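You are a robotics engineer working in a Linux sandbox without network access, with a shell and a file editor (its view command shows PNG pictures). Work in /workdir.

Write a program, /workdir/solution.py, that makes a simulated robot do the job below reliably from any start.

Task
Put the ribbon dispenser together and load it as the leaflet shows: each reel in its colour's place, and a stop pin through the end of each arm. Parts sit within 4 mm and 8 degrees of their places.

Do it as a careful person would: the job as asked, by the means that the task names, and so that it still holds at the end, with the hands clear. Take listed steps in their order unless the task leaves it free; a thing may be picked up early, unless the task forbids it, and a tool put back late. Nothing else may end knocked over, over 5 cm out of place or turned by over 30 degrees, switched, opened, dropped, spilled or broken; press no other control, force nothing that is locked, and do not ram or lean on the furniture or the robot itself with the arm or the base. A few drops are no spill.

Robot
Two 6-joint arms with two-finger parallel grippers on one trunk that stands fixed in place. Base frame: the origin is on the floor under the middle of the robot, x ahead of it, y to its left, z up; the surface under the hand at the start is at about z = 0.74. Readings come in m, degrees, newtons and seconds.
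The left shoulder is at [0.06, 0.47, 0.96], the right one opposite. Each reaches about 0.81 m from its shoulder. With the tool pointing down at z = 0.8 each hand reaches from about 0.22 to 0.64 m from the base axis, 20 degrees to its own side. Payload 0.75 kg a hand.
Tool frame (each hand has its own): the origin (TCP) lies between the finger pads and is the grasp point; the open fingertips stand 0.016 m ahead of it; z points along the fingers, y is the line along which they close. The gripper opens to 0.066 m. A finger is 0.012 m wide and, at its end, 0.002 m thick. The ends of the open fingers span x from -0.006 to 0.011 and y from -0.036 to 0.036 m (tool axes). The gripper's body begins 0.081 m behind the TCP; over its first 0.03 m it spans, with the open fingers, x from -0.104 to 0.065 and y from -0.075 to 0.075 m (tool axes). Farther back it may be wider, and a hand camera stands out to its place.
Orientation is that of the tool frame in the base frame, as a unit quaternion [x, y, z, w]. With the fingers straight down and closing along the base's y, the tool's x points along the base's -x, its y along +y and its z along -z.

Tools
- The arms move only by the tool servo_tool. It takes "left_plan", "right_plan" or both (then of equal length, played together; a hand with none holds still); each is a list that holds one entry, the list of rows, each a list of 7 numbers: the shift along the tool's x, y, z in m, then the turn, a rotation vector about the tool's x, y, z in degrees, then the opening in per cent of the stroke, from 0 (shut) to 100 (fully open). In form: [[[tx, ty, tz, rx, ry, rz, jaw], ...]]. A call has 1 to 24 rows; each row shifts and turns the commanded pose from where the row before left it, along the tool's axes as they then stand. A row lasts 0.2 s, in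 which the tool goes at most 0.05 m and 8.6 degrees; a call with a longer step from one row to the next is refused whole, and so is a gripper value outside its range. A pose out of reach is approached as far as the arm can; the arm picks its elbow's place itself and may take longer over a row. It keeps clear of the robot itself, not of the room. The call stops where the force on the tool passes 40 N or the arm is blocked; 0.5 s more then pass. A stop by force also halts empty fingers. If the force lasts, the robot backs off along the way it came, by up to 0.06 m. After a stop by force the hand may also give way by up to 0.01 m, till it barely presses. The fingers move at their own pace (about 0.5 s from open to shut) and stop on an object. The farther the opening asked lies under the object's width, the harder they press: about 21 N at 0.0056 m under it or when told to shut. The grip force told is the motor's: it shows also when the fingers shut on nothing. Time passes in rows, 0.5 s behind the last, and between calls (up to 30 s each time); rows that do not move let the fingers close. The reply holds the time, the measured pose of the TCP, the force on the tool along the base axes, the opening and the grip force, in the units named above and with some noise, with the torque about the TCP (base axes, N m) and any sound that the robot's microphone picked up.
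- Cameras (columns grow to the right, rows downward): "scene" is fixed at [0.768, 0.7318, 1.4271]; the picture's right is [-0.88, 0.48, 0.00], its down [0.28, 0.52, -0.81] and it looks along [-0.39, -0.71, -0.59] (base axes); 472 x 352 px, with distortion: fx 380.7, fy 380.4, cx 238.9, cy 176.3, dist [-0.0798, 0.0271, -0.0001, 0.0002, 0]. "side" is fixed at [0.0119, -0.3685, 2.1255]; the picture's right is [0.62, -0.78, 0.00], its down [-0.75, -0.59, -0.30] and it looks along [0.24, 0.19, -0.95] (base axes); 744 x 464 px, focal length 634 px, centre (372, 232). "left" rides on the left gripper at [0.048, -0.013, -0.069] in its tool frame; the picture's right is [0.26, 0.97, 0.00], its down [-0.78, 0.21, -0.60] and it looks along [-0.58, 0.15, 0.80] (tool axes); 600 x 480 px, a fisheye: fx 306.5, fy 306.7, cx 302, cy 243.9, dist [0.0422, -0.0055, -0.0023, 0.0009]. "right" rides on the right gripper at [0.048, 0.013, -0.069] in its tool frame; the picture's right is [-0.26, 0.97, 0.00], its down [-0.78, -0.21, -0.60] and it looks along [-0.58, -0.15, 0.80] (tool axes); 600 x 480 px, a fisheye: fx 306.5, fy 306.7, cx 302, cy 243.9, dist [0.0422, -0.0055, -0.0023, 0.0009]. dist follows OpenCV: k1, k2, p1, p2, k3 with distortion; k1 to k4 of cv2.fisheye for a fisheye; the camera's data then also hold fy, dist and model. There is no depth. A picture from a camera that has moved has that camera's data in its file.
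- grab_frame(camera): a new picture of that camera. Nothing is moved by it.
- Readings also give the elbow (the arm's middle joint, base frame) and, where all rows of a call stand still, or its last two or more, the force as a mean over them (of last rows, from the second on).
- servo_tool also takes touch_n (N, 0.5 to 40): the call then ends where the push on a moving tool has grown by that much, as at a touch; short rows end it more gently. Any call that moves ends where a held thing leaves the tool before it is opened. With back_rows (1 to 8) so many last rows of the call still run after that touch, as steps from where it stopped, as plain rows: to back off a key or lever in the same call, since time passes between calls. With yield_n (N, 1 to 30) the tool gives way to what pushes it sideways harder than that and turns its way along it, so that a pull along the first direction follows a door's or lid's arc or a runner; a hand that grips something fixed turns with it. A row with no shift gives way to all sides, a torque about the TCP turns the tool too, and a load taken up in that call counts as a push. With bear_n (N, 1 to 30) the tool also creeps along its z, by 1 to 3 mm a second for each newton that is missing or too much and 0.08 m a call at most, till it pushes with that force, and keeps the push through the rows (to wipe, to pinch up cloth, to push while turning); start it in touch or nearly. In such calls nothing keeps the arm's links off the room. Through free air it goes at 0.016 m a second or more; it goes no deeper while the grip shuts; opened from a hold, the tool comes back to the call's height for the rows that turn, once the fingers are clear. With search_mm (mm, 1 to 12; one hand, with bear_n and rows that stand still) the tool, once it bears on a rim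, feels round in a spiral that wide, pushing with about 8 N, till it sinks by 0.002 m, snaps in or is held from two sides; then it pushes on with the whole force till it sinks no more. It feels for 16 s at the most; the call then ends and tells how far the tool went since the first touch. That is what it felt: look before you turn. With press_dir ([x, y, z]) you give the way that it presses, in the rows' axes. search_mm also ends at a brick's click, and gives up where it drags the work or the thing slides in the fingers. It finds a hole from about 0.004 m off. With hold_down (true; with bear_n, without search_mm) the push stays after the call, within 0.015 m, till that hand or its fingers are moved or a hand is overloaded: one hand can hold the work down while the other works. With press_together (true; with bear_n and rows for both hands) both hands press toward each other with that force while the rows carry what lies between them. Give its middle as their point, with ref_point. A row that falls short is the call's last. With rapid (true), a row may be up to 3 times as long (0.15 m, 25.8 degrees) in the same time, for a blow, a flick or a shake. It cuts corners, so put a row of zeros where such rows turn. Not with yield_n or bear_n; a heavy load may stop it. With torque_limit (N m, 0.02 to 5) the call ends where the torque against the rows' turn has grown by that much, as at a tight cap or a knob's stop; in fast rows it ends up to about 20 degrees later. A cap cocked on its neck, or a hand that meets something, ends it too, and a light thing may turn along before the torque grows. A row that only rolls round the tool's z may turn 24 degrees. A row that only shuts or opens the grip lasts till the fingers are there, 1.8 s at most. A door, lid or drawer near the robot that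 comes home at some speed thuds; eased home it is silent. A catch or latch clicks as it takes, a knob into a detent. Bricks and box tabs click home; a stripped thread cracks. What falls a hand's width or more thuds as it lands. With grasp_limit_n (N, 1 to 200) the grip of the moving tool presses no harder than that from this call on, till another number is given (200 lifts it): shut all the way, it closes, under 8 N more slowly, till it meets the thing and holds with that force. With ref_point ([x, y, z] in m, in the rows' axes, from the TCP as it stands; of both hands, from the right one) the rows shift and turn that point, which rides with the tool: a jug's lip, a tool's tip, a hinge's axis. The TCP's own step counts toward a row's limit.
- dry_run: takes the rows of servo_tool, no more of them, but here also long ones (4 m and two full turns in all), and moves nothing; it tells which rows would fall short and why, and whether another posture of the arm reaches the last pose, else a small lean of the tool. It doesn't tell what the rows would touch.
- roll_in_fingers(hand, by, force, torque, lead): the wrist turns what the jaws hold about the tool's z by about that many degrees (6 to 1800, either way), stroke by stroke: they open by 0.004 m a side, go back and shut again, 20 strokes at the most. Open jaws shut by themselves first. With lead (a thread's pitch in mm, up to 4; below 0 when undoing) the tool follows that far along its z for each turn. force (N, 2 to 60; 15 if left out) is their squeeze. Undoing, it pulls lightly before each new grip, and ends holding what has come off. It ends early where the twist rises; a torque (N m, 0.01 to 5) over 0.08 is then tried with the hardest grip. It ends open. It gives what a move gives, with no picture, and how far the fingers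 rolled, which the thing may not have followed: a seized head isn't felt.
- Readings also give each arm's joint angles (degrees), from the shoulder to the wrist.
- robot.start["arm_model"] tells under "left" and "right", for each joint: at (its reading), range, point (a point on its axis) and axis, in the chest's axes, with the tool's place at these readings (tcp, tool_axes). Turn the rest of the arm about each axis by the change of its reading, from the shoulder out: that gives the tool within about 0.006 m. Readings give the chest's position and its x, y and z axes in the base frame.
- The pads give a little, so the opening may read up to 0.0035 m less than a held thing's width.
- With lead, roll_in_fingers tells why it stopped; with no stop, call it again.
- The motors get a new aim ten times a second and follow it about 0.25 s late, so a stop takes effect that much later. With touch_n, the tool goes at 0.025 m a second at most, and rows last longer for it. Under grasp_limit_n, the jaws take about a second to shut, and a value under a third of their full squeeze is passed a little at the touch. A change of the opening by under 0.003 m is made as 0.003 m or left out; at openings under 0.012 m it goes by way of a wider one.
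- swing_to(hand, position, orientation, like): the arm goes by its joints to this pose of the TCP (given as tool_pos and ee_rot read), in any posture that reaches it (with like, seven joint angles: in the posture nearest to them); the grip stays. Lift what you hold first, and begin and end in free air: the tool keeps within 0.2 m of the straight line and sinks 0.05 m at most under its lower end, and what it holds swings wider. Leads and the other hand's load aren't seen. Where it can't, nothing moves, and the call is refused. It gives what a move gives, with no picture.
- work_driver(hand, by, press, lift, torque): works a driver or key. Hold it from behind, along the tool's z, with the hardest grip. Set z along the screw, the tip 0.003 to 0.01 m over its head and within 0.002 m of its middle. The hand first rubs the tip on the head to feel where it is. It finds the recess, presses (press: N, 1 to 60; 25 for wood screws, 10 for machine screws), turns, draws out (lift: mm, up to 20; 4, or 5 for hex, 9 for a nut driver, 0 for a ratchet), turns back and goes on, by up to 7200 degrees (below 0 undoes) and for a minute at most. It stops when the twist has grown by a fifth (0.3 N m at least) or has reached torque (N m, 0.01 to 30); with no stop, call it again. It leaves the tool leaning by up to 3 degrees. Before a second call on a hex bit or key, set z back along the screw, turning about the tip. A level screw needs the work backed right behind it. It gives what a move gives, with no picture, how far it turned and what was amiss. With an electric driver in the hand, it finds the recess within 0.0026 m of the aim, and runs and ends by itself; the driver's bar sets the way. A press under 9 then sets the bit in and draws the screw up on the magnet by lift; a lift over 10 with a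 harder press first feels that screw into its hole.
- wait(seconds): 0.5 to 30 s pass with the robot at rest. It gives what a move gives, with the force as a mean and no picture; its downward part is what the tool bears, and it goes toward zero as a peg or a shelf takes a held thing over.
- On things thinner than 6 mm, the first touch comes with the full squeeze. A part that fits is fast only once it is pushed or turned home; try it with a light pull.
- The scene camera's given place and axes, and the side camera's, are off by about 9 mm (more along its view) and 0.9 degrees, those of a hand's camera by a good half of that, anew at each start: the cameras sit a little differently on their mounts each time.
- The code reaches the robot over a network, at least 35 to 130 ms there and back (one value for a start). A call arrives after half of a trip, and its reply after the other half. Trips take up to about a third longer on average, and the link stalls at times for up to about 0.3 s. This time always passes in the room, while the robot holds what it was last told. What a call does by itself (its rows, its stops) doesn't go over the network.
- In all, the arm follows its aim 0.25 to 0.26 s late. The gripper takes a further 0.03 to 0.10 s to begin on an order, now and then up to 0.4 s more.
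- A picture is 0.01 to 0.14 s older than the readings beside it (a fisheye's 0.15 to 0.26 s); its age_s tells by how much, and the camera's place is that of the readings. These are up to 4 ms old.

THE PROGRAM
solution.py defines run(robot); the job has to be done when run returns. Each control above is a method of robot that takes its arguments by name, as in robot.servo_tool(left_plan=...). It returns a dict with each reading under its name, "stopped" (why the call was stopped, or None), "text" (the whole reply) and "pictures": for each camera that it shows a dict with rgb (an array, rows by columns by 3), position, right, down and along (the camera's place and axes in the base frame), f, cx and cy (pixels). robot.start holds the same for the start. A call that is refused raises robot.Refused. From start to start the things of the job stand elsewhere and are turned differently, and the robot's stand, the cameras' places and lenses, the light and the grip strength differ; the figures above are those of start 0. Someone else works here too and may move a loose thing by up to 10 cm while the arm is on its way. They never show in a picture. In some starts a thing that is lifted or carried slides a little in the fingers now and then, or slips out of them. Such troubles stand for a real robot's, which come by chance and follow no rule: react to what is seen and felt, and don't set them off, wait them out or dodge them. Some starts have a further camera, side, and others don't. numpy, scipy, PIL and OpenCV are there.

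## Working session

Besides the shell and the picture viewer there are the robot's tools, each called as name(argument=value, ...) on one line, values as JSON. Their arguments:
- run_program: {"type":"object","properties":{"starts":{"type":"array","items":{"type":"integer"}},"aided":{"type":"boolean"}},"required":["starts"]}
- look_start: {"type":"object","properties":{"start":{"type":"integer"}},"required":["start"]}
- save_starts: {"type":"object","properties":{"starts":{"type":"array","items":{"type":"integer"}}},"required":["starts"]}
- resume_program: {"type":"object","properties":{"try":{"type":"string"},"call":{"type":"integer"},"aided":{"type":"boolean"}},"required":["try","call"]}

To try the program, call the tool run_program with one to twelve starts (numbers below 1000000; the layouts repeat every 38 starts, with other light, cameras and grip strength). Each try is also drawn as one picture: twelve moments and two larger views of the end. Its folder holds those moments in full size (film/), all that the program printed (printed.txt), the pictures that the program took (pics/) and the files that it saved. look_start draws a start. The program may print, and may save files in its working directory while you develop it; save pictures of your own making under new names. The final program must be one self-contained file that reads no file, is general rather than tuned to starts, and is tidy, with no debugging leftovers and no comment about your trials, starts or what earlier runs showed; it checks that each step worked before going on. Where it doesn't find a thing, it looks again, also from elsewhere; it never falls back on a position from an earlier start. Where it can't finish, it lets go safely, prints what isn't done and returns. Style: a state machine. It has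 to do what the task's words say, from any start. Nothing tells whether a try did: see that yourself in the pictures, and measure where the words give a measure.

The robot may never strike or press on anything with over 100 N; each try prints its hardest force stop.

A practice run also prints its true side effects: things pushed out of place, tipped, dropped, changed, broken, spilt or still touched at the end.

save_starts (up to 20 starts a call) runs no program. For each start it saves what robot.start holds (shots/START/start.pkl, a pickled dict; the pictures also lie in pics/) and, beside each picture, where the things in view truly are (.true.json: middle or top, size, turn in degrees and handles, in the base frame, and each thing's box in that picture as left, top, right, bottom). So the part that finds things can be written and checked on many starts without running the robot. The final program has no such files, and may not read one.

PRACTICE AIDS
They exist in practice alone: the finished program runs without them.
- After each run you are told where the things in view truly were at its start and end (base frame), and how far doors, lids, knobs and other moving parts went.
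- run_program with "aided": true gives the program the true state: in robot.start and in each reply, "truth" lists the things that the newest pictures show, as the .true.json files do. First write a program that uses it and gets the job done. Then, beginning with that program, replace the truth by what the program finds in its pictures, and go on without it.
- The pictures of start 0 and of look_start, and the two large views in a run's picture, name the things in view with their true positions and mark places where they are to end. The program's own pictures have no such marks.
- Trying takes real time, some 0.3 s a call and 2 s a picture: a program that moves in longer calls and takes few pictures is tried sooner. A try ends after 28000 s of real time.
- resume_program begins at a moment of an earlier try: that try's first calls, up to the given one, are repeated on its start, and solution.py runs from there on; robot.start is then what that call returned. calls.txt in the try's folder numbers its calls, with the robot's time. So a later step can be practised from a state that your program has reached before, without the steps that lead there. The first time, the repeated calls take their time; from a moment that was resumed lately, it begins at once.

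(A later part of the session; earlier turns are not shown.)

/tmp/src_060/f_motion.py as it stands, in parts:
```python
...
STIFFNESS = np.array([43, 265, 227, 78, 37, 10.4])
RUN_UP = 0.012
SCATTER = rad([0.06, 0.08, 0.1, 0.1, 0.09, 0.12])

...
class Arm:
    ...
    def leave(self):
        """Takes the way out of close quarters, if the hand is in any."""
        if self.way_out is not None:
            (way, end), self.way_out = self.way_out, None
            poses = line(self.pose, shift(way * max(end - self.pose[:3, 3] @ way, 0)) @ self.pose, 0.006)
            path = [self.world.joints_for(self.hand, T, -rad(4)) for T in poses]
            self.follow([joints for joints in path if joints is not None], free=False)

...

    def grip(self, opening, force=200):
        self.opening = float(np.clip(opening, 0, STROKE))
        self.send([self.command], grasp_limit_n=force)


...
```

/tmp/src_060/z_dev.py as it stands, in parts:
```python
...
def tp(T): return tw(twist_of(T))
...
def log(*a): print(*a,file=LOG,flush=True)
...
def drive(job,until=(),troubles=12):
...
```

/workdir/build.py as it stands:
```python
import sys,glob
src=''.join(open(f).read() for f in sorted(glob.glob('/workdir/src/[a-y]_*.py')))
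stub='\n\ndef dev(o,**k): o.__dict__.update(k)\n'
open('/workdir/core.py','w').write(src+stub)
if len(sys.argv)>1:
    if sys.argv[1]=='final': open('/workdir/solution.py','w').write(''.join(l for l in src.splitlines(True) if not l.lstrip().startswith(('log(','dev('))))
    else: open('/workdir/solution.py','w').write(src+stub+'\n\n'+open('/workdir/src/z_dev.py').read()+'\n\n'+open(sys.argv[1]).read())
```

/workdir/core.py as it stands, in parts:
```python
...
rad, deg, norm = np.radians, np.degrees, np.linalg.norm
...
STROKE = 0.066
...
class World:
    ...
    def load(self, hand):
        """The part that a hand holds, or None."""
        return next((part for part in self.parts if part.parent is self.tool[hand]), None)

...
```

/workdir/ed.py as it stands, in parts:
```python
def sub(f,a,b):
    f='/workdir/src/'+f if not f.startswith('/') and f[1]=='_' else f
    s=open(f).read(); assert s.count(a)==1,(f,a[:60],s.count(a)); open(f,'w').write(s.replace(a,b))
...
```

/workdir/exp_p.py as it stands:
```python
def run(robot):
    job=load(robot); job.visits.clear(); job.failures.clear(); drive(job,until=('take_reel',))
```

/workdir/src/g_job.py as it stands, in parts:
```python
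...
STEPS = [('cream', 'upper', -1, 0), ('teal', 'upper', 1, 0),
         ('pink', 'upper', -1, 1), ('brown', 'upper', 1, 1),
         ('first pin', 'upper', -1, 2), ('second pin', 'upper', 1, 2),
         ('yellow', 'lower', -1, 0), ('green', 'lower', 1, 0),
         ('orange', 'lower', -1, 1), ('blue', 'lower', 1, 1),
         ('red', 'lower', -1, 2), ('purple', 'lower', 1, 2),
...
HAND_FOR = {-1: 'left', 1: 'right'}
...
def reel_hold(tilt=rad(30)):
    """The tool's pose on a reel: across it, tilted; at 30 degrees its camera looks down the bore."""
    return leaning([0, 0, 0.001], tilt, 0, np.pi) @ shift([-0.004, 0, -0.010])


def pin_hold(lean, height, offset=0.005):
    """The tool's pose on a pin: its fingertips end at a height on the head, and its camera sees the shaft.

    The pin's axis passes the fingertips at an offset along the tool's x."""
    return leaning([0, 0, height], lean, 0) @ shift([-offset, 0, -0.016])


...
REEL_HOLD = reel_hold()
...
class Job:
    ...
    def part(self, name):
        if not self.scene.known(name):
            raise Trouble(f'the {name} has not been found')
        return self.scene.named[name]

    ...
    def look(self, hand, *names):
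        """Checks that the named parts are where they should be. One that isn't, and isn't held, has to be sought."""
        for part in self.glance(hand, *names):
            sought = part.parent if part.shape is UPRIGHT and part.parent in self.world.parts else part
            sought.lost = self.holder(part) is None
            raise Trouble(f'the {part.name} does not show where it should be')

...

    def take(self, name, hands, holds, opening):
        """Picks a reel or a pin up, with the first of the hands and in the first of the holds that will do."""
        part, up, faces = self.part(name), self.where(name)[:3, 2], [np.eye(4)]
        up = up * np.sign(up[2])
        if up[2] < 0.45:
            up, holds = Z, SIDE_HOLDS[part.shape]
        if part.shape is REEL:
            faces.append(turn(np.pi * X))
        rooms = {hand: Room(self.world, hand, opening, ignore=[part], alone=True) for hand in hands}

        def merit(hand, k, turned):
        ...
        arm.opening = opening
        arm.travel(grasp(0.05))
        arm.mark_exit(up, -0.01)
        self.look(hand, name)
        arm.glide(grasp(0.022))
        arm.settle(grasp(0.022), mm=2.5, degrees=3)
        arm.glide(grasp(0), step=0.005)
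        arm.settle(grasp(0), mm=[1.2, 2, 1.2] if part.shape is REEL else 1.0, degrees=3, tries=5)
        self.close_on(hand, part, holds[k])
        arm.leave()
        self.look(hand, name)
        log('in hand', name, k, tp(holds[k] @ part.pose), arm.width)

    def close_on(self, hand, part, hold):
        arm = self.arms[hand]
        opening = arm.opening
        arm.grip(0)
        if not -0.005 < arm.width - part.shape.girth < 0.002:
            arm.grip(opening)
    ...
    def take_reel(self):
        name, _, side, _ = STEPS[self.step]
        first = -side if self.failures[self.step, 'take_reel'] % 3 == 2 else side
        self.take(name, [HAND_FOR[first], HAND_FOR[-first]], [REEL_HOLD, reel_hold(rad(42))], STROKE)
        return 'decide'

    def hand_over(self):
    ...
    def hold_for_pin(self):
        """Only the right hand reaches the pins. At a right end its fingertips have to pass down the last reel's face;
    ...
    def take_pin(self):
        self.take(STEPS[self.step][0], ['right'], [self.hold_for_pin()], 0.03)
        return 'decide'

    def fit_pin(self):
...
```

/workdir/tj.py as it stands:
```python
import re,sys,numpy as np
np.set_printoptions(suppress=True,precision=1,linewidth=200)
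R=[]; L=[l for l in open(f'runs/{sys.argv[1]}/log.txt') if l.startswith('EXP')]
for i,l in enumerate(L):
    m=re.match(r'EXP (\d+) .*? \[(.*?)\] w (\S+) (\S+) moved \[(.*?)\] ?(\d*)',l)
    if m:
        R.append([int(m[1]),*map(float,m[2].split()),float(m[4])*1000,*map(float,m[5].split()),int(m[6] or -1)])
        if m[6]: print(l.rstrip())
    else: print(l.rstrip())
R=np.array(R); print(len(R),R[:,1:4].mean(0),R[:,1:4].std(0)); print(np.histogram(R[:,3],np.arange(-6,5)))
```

```bash
cd /workdir && python3 tj.py 075_start2017
```

```text
EXP bias [-0.   -0.01]
EXP 5 first pin [-0.19  0.79  0.18] w 0.0115 0.0112 moved [-3.31  0.86 -1.75] 0
EXP 10 first pin [ 0.58 -0.32 -0.91] w 0.0119 0.0112 moved [-2.6   0.19  0.04] 0
EXP 28 first pin [-1.22  1.68  1.84] w 0.0122 0.0108 moved [-3.28 -0.17  0.07] 0
EXP 41 first pin [-1.11 -0.17  1.06] w 0.0119 0.0112 moved [-2.49  0.55 -0.74] 0
EXP 47 first pin [0.78 0.39 0.42] w 0.0122 0.0112 moved [ 2.48 -0.93 -0.09] 0
EXP 64 first pin [0.84 0.02 0.34] w 0.0115 0.0108 moved [ 2.71 -0.24 -0.08] 0
EXP 89 first pin [ 0.23 -0.99  1.  ] w 0.0119 0.0112 moved [-3.21  0.51 -0.73] 0
EXP 94 first pin [ 0.08 -0.1   2.02] w 0.0115 0.0112 moved [-3.41  0.67 -0.95] 0
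EXP 99 first pin [ 0.51 -0.16  0.06] w 0.0122 0.0112 moved [-2.59  1.55 -1.26] 0
EXP 103 first pin [0.55 0.63 1.22] w 0.0122 0.0112 moved [ 1.03 -2.19  1.5 ] 0
EXP 115 first pin [-1.96  0.76  0.3 ] w 0.0122 0.0112 moved [ 2.72 -1.2   1.28] 0
EXP 123 first pin [0.61 0.68 1.41] w 0.0119 0.0112 moved [-2.98  1.41 -1.49] 0
EXP 135 first pin [ 1.14 -0.16  0.4 ] w 0.0122 0.0112 moved [-3.5   0.84 -0.88] 0
EXP 143 first pin [-1.25  1.64  0.53] w 0.0119 0.0108 moved [-1.47  1.74 -1.65] 0
EXP 154 first pin [-0.69 -0.59  1.44] w 0.0119 0.0112 moved [-1.39  2.07 -1.6 ] 0
EXP 161 first pin [1.89 0.06 1.82] w 0.0119 0.0112 moved [-3.34  0.04 -0.97] 0
EXP 170 first pin [ 1.41 -1.31 -0.48] w 0.0122 0.0108 moved [ 2.85  0.73 -0.18] 0
EXP 182 first pin [ 0.96 -1.56  0.78] w 0.0122 0.0108 moved [ 2.61  0.77 -1.58] 0
EXP 184 first pin [ 1.11  0.07 -0.45] w 0.0119 0.0112 moved [ 2.87 -0.5   0.67] 0
EXP 187 first pin [-1.41 -0.19  0.36] w 0.0119 0.0112 moved [-1.32  1.44 -1.93] 0
EXP 191 first pin [-0.49 -0.81  1.55] w 0.0115 0.0112 moved [-2.24  0.46 -1.28] 0
EXP 200 first pin [-0.04  0.35  1.3 ] w 0.0119 0.0108 moved [-2.49  0.47 -0.96] 0
EXP 211 first pin [0.56 1.63 1.29] w 0.0119 0.0112 moved [-3.05 -0.15 -1.32] 0
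EXP 230 first pin [0.42 0.01 2.13] w 0.0119 0.0112 moved [-3.4   0.76 -0.28] 0
EXP 271 first pin [1.3  1.11 1.31] w 0.0115 0.0112 moved [-2.57  0.07 -1.19] 0
EXP 276 first pin [ 0.93 -0.12  1.12] w 0.0119 0.0108 moved [ 2.58 -0.36  0.46] 0
EXP 278 first pin [ 0.36 -1.16  0.61] w 0.0119 0.0108 moved [-1.97  1.76  0.04] 0
EXP 324 first pin [-1.37 -1.95  0.03] w 0.0122 0.0112 moved [ 1.48  0.13 -2.48] 0
EXP 335 first pin [-0.5  -1.33  0.73] w 0.0112 0.0108 moved [ 0.98 -0.34 -2.41] 0
EXP 350 first pin [1.3  0.33 0.17] w 0.0119 0.0108 moved [ 2.7  -0.16  0.64] 0
EXP 408 first pin [ 0.13 -0.33  0.39] w 0.0115 0.0108 moved [-1.36  0.89 -2.15] 0
EXP 414 first pin [-1.27  0.85  1.88] w 0.0119 0.0119 moved [-1.33 -0.42  0.05] 0
EXP 416 first pin [-3.22 -2.1   0.03] w 0.0115 0.0112 moved [-3.28  0.58 -0.7 ] 0
EXP 440 first pin [ 0.62 -0.09  1.3 ] w 0.0119 0.0112 moved [-2.2   1.77 -0.59] 0
EXP 449 first pin [-0.52  0.52  2.33] w 0.0119 0.0108 moved [-3.06  0.66 -0.52] 0
EXP 465 first pin [1.14 0.47 0.06] w 0.0122 0.0108 moved [ 2.92 -0.57  0.59] 0
EXP 477 first pin [ 2.31  0.76 -0.22] w 0.0119 0.0112 moved [-2.23  1.73 -1.15] 0
EXP 480 first pin [ 0.62 -0.19 -0.42] w 0.0115 0.0108 moved [-1.99  1.81 -1.68] 0
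480 [0.  0.  0.7] [1.3 0.8 0.9]
(array([  0,   0,   0,   0,  10, 103, 171, 153,  43,   0]), array([-6, -5, -4, -3, -2, -1,  0,  1,  2,  3,  4]))
```

```bash
cd /workdir && rm -rf /tmp/src_067 && cp -r src /tmp/src_067 && cat > e_tmp.py <<'E'
from ed import *
sub('g_job.py','''    def take(self, name, hands, holds, opening):
        """Picks a reel or a pin up, with the first of the hands and in the first of the holds that will do."""
''','''    def reach_for(self, name, hands, holds, opening):
        """Puts open fingers round a reel or a pin. Gives the hand and the hold, the first of each that will do."""
''')
sub('g_job.py','''        self.close_on(hand, part, holds[k])
        arm.leave()
        self.look(hand, name)
        log('in hand', name, k, tp(holds[k] @ part.pose), arm.width)

    def close_on(self, hand, part, hold):
        arm = self.arms[hand]
        opening = arm.opening
        arm.grip(0)
''','''        return hand, holds[k]

    def close_on(self, hand, part, hold, force=FULL_GRIP):
        arm = self.arms[hand]
        opening = arm.opening
        arm.grip(0, force)
''')
sub('g_job.py','''        self.take(name, [HAND_FOR[first], HAND_FOR[-first]], [REEL_HOLD, reel_hold(rad(42))], STROKE)
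        return 'decide'
''','''        hand, hold = self.reach_for(name, [HAND_FOR[first], HAND_FOR[-first]], [REEL_HOLD, reel_hold(rad(42))], STROKE)
        self.close_on(hand, self.part(name), hold)
        self.arms[hand].leave()
        self.look(hand, name)
        log('in hand', name, tp(hold @ self.part(name).pose), self.arms[hand].width)
        return 'decide'
''')
sub('g_job.py','''        self.take(STEPS[self.step][0], ['right'], [self.hold_for_pin()], 0.03)
        return 'decide'
''','''        """Draws the pin out with a light grip, as a hard one can wedge it askew in the board.

        After a failure it is first pinched low down, which rights it."""
        name, arm = STEPS[self.step][0], self.arms['right']
        if self.failures[self.step, 'take_pin']:
            self.reach_for(name, ['right'], [pin_hold(rad(28), 0.006)], 0.03)
            arm.grip(0)
            arm.grip(0.03)
        _, hold = self.reach_for(name, ['right'], [self.hold_for_pin()], 0.03)
        self.close_on('right', self.part(name), hold, LIGHT_GRIP)
        arm.leave()
        arm.grip(0)
        self.look('right', name)
        log('in hand', name, tp(hold @ self.part(name).pose), arm.width)
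        return 'decide'
''')
sub('f_motion.py','''    def grip(self, opening, force=200):''','''    def grip(self, opening, force=FULL_GRIP):''')
sub('f_motion.py','''RUN_UP = 0.012
''','''RUN_UP, LIGHT_GRIP, FULL_GRIP = 0.012, 6, 200
''')
E
python3 e_tmp.py && python3 build.py exp_p.py && python3 -c "import solution" && echo ok; cat > exp_q.py <<'E'
def run(robot):
    job=load(robot); drive(job,until=('take_reel',))
E
python3 build.py exp_q.py && python3 -c "import solution" && echo ok
```

```text
ok
ok
```

resume_program(try="067_start2017", call=246)

```text
start 2017: the program ran to its end; ended at 666 s after 169 calls; force stops 0; side effects: none; picture: runs/076_start2017/film.png
truly, at the start (base frame, m): dispenser foot middle [0.454, 0.007, 0.754], turned -118.0 degrees; dispenser upright middle [0.502, 0.342, 0.81], turned -90.0 degrees; ribbon reel middle [0.392, 0.428, 0.77], turned -90.0 degrees; ribbon reel middle [0.307, -0.371, 0.77], turned -90.0 degrees; ribbon reel middle [0.344, 0.348, 0.77], turned -140.0 degrees; ribbon reel middle [0.391, -0.371, 0.771], turned -90.0 degrees; ribbon reel middle [0.308, 0.256, 0.77], turned -90.0 degrees; ribbon reel middle [0.307, -0.199, 0.77], turned -90.0 degrees; ribbon reel middle [0.308, 0.428, 0.77], turned -90.0 degrees; ribbon reel middle [0.392, 0.256, 0.77], turned -90.0 degrees; ribbon reel middle [0.331, -0.283, 0.77], turned -29.0 degrees; ribbon reel middle [0.391, -0.199, 0.77], turned -90.0 degrees; stop pin middle [0.53, -0.21, 0.761], turned -90.0 degrees; stop pin middle [0.53, -0.26, 0.761], turned -90.0 degrees; stop pin middle [0.53, -0.31, 0.761], turned -90.0 degrees; stop pin middle [0.53, -0.36, 0.761], turned -90.0 degrees
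truly, at the end (base frame, m): dispenser foot middle [0.358, 0.006, 0.754], turned -94.0 degrees; dispenser upright middle [0.358, 0.006, 0.814], turned -94.0 degrees; ribbon reel middle [0.392, 0.428, 0.77], turned -90.0 degrees; ribbon reel middle [0.406, -0.394, 0.77], turned -56.0 degrees; ribbon reel middle [0.344, 0.348, 0.77], turned -140.0 degrees; ribbon reel middle [0.452, -0.362, 0.77], turned -67.0 degrees; ribbon reel middle [0.308, 0.256, 0.77], turned -90.0 degrees; ribbon reel middle [0.335, -0.232, 0.77], turned -78.0 degrees; ribbon reel middle [0.409, 0.025, 0.855], turned 176.0 degrees; ribbon reel middle [0.411, 0.05, 0.855], turned 176.0 degrees; ribbon reel middle [0.407, -0.019, 0.855], turned -3.0 degrees; ribbon reel middle [0.405, -0.044, 0.855], turned -4.0 degrees; stop pin middle [0.413, 0.071, 0.864], turned 7.0 degrees; stop pin middle [0.404, -0.064, 0.864], turned -42.0 degrees; stop pin middle [0.564, -0.337, 0.761], turned -61.0 degrees; stop pin middle [0.561, -0.384, 0.762], turned -75.0 degrees
In the state take_pin: the first pin has slipped out of the fingers.
In the state take_pin: the first pin does not show where it should be.
In the state take_pin: the second pin does not show where it should be.
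undone: ['yellow', 'green', 'orange', 'blue', 'red', 'purple', 'third pin', 'fourth pin']
```

```bash
cd /workdir && cut -c1-200 runs/076_start2017/log.txt | grep -v "lined" | head -90
```

```text
resume at [398.3, 0.2423, 0.5247]
/workdir/runs/067_start2017/ck_398.3_0.2423_0.5246_246.pkl
STATE search 4 at call 247, t=399.4, cpu=0
   [248] 405.2 servo r n=24  p=[0.4807, -0.3278, 1.107] F=[0.5, 2.2, -2.5] w=0.0659  
   [249] 408.2 servo r n=12  p=[0.5145, -0.3335, 0.9121] F=[-1.1, 0.3, 2.6] w=0.0659  
astray first pin 1 []
STATE take_pin 4 at call 252, t=413.0, cpu=4
  view 251 r first pin:0.31/8/0 first pin:0.38/8/5 first pin:0.44/8/11 first pin:0.44/8/12 third pin:0.10/15/1 fourth pin:0.15/13/1 second pin:0.28/17/8 green:0.09/17/32 green:1.00/29/1 first pin:0.46
   [253] 418.9 servo r n=24  p=[0.5412, -0.356, 0.9018] F=[0.5, 1.0, 1.6] w=0.0299  
   [254] 420.5 servo r n=5  p=[0.5417, -0.3621, 0.8302] F=[1.0, 0.3, 1.9] w=0.0299  
  view 256 r first pin:0.64/19/2 first pin:0.64/19/2 first pin:0.64/19/2
   [257] 423.2 servo r n=3  p=[0.5407, -0.3609, 0.8022] F=[0.6, 0.2, 1.9] w=0.0299  
   [258] 424.8 servo r n=5  p=[0.5402, -0.3617, 0.7816] F=[0.7, 1.0, 2.2] w=0.0299  
   [259] 425.7 servo r n=1 {'grasp_limit_n': 200} p=[0.538, -0.3623, 0.7777] F=[2.8, 3.2, 0.1] w=0.0115  
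   [260] 426.7 servo r n=1 {'grasp_limit_n': 200} p=[0.5381, -0.3626, 0.7776] F=[-0.5, -0.2, 1.2] w=0.0306  
   [261] 428.9 servo r n=8  p=[0.5388, -0.3629, 0.8197] F=[-0.2, -0.1, -3.7] w=0.0306  
   [262] 430.5 servo r n=5  p=[0.539, -0.3605, 0.8324] F=[5.3, 1.5, -1.8] w=0.0306  
  view 264 r first pin:0.26/19/2 first pin:0.64/19/12 first pin:0.66/19/2 first pin:0.66/19/1
   [265] 433.0 servo r n=3  p=[0.5416, -0.3649, 0.8075] F=[0.4, 0.6, 2.8] w=0.0306  
   [266] 434.6 servo r n=5  p=[0.5406, -0.3641, 0.7863] F=[1.6, -0.2, 2.6] w=0.0306  
   [267] 435.6 servo r n=2  p=[0.5389, -0.3656, 0.7833] F=[-1.3, 0.2, 1.3] w=0.0306  
    trim [ 0.34 -0.2   1.12 -0.   -0.18 -0.2 ] -> [-1.59  2.07 -1.24 -0.02 -0.94 -0.09]
   [268] 436.5 servo r n=2  p=[0.5403, -0.3637, 0.7845] F=[-1.6, -0.9, 2.4] w=0.0306  
    trim [-1.59  2.07 -1.24 -0.02 -0.94 -0.09] -> [-0.9  -0.31 -0.17  0.29 -0.09  0.07]
   [269] 438.6 servo r n=1 {'grasp_limit_n': 6} p=[0.5383, -0.3618, 0.7806] F=[0.7, 0.7, 1.2] w=0.0112  
   [270] 439.9 servo r n=7  p=[0.5387, -0.3608, 0.7885] F=[1.3, 1.2, 1.2] w=0.0 {'stopped in row 2 (right hand)': 'the held thing left the tool; the commanded pose is now the measured one'} stopped in
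TROUBLE take_pin 4 the first pin has slipped out of the fingers
STATE search 4 at call 271, t=441.0, cpu=5
   [272] 446.8 servo r n=24  p=[0.489, -0.354, 1.068] F=[0.9, 1.4, -2.2] w=0.0659  
   [273] 449.3 servo r n=10  p=[0.5222, -0.3484, 0.9488] F=[0.5, 0.5, 1.8] w=0.0659  
   [274] 450.1 swing r n=0  p=[0.5228, -0.349, 0.9464] F=[3.0, 1.2, 1.2] w=0.0659  
astray first pin 8 []
STATE take_pin 4 at call 277, t=457.7, cpu=11
  view 276 r first pin:0.38/8/2 first pin:0.50/8/19 first pin:0.44/8/13 first pin:0.44/8/13 green:0.27/27/1 third pin:0.07/15/0 fourth pin:0.06/16/1 green:1.00/26/195 green:1.00/26/0 first pin:0.54/15
   [278] 463.3 servo r n=24  p=[0.5491, -0.3705, 0.8351] F=[-4.8, -2.2, 0.8] w=0.0299  
   [279] 464.3 servo r n=2  p=[0.5516, -0.37, 0.8333] F=[-3.8, -2.6, 1.1] w=0.0299  
  view 281 r first pin:0.66/19/3 first pin:0.66/19/1 first pin:0.66/19/1
   [282] 466.8 servo r n=3  p=[0.5488, -0.3723, 0.8037] F=[0.1, 0.2, 2.5] w=0.0299  
   [283] 468.4 servo r n=5  p=[0.552, -0.3712, 0.7833] F=[-4.9, -1.6, 2.1] w=0.0299  
   [284] 469.3 servo r n=2  p=[0.5492, -0.3719, 0.7804] F=[-2.3, -0.3, 0.7] w=0.0299  
    trim [ 2.35 -1.93  0.58  0.28 -0.03 -0.18] -> [-0.68  0.37 -1.05 -0.19 -1.02  0.  ]
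   [285] 470.3 servo r n=2  p=[0.5492, -0.3711, 0.7818] F=[-1.8, -1.1, 0.8] w=0.0299  
    trim [-0.68  0.37 -1.05 -0.19 -1.02  0.  ] -> [-0.32 -0.22  0.38 -0.47 -0.16 -0.12]
   [286] 471.2 servo r n=1 {'grasp_limit_n': 200} p=[0.5478, -0.3697, 0.7791] F=[-3.2, -1.3, 0.2] w=0.0115  
   [287] 472.2 servo r n=1 {'grasp_limit_n': 200} p=[0.548, -0.3669, 0.7793] F=[-1.9, -0.4, 1.1] w=0.0302  
   [288] 474.4 servo r n=8  p=[0.5482, -0.3683, 0.8226] F=[1.7, -0.2, -3.0] w=0.0302  
   [289] 476.0 servo r n=5  p=[0.5476, -0.3718, 0.833] F=[6.8, 2.4, -2.7] w=0.0302  
TROUBLE take_pin 4 the first pin does not show where it should be
  view 291 r first pin:0.34/18/3 first pin:0.36/18/11 first pin:0.54/18/6 first pin:0.62/18/1
   [292] 478.2 servo r n=1  p=[0.5474, -0.3717, 0.8332] F=[4.8, 1.8, -1.6] w=0.0302  
STATE search 4 at call 293, t=479.2, cpu=12
   [294] 484.7 servo r n=24  p=[0.5019, -0.3628, 0.8969] F=[4.7, 2.9, -2.0] w=0.0659  
   [295] 487.7 servo r n=12  p=[0.482, -0.3657, 0.8928] F=[4.6, 2.1, -1.4] w=0.0659  
astray first pin 9 []
STATE take_pin 4 at call 298, t=496.6, cpu=19
  view 297 r first pin:0.28/12/0 first pin:0.55/13/46 first pin:0.49/13/6 first pin:0.53/13/1 green:0.28/29/0 third pin:0.00/13/0 fourth pin:0.18/16/0 second pin:0.21/15/0 orange:0.05/32/0 purple:0.07
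   [299] 502.7 servo r n=24  p=[0.5197, -0.2752, 0.8676] F=[-4.7, -2.8, 1.2] w=0.0299  
   [300] 507.0 servo r n=19  p=[0.5615, -0.2268, 0.8322] F=[-6.1, -3.4, 0.1] w=0.0299  
  view 302 r first pin:0.77/19/10 first pin:0.77/19/4 second pin:0.06/17/0 fourth pin:0.19/19/0 third pin:0.08/19/0 green:0.80/20/5
   [303] 509.6 servo r n=3  p=[0.5592, -0.2303, 0.8025] F=[0.1, -0.3, 2.7] w=0.0299  
   [304] 511.1 servo r n=5  p=[0.5608, -0.2288, 0.7814] F=[-4.8, -4.4, 1.6] w=0.0299  
   [305] 512.1 servo r n=2  p=[0.558, -0.2294, 0.7806] F=[-4.6, -3.7, 1.7] w=0.0299  
    trim [ 0.95 -1.81  0.2   0.14  0.01 -0.19] -> [-1.05  0.44  0.42 -0.56 -0.38  0.11]
   [306] 513.0 servo r n=2  p=[0.5588, -0.2296, 0.7812] F=[-4.9, -4.1, 1.0] w=0.0299  
    trim [-1.05  0.44  0.42 -0.56 -0.38  0.11] -> [-0.09  0.07  0.61 -0.53 -0.08  0.19]
   [307] 514.0 servo r n=1 {'grasp_limit_n': 200} p=[0.5591, -0.2297, 0.7814] F=[-5.2, -4.2, 1.6] w=0.0112  
   [308] 514.9 servo r n=1 {'grasp_limit_n': 200} p=[0.5602, -0.2291, 0.7817] F=[-0.1, 0.1, 1.1] w=0.0302  
   [309] 516.9 servo r n=7  p=[0.5606, -0.2282, 0.8208] F=[1.3, 0.1, -2.8] w=0.0302  
   [310] 520.0 servo r n=12  p=[0.5562, -0.2309, 0.8348] F=[0.0, 0.4, 2.0] w=0.0302  
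  view 312 r first pin:0.85/18/0 second pin:0.00/8/0 fourth pin:0.02/19/0 third pin:0.10/19/0
   [313] 522.4 servo r n=3  p=[0.5551, -0.2296, 0.8059] F=[-0.2, -0.7, 1.2] w=0.0302  
   [314] 523.9 servo r n=5  p=[0.5574, -0.2283, 0.7859] F=[-4.7, -3.5, 3.0] w=0.0302  
   [315] 524.9 servo r n=2  p=[0.5562, -0.2297, 0.7849] F=[-3.2, -2.7, 0.4] w=0.0302  
    trim [ 1.37 -1.49  0.18  0.23  0.14 -0.18] -> [ 0.18  0.29 -0.24 -0.2  -0.31  0.22]
   [316] 526.8 servo r n=1 {'grasp_limit_n': 6} p=[0.5562, -0.2304, 0.7848] F=[-3.7, -2.4, 1.0] w=0.0119  
   [317] 528.8 servo r n=7  p=[0.5567, -0.2311, 0.8255] F=[0.4, 0.3, -2.7] w=0.0115  
   [318] 530.0 servo r n=1 {'grasp_limit_n': 200} p=[0.5571, -0.2316, 0.8267] F=[0.0, 0.5, -2.6] w=0.0112  
in hand first pin [-1.87  0.05  1.36  1.19 -0.51  0.  ] 0.0112
STATE fit_pin 4 at call 321, t=532.4, cpu=20
  view 320 r first pin:0.86/29/2 second pin:0.08/13/1 fourth pin:0.02/19/0 third pin:0.09/16/2
   [322] 537.9 servo r n=24  p=[0.4397, 0.0297, 1.0187] F=[-7.1, -7.6, -3.2] w=0.0112  
   [323] 540.0 servo r n=8  p=[0.4128, 0.0707, 0.9226] F=[-0.3, -1.1, 1.3] w=0.0112  
   [324] 545.6 servo l n=24  p=[0.3976, 0.1331, 0.8927] F=[-3.8, 1.9, 2.7] w=0.0659  
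   [325] 547.0 servo l n=4  p=[0.4002, 0.1237, 0.8655] F=[-3.2, 1.9, 3.5] w=0.0659  
  view 327 r first pin:0.88/29/2 foot:1.00/2/4 cream:1.00/8/8 pink:0.94/11/1 upright:1.00/4/3 blue:1.00/23/1
  view 329 l foot:1.00/10/1 upright:0.76/28/5 first pin:0.87/24/5 pink:0.95/29/2 cream:0.94/11/0 teal:0.81/5/1 brown:0.56/7/0 purple:0.18/8/0
   [330] 551.9 servo r n=8  p=[0.4105, 0.0717, 0.9029] F=[0.2, 1.7, 2.3] w=0.0112  
  view 332 r first pin:0.87/17/0 foot:1.00/3/1 cream:0.98/10/1 pink:0.95/12/1 upright:1.00/8/2 blue:1.00/27/0
  view 334 l foot:0.98/10/1 upright:0.81/28/2 first pin:0.90/25/4 pink:0.92/26/1 cream:0.83/10/0 brown:0.42/5/1 purple:0.17/8/0
   [335] 556.8 servo r n=9  p=[0.4115, 0.0725, 0.9032] F=[0.8, 0.5, 2.0] w=0.0112  
```

```bash
cd /workdir && cat > e_tmp.py <<'E'
from ed import *
sub('g_job.py','''After a failure it is first pinched low down, which rights it."""''','''After a failure it is first pinched low down, which may right it."""''')
E
python3 e_tmp.py && python3 build.py exp.py && python3 -c "import solution" && echo ok
```

```text
ok
```

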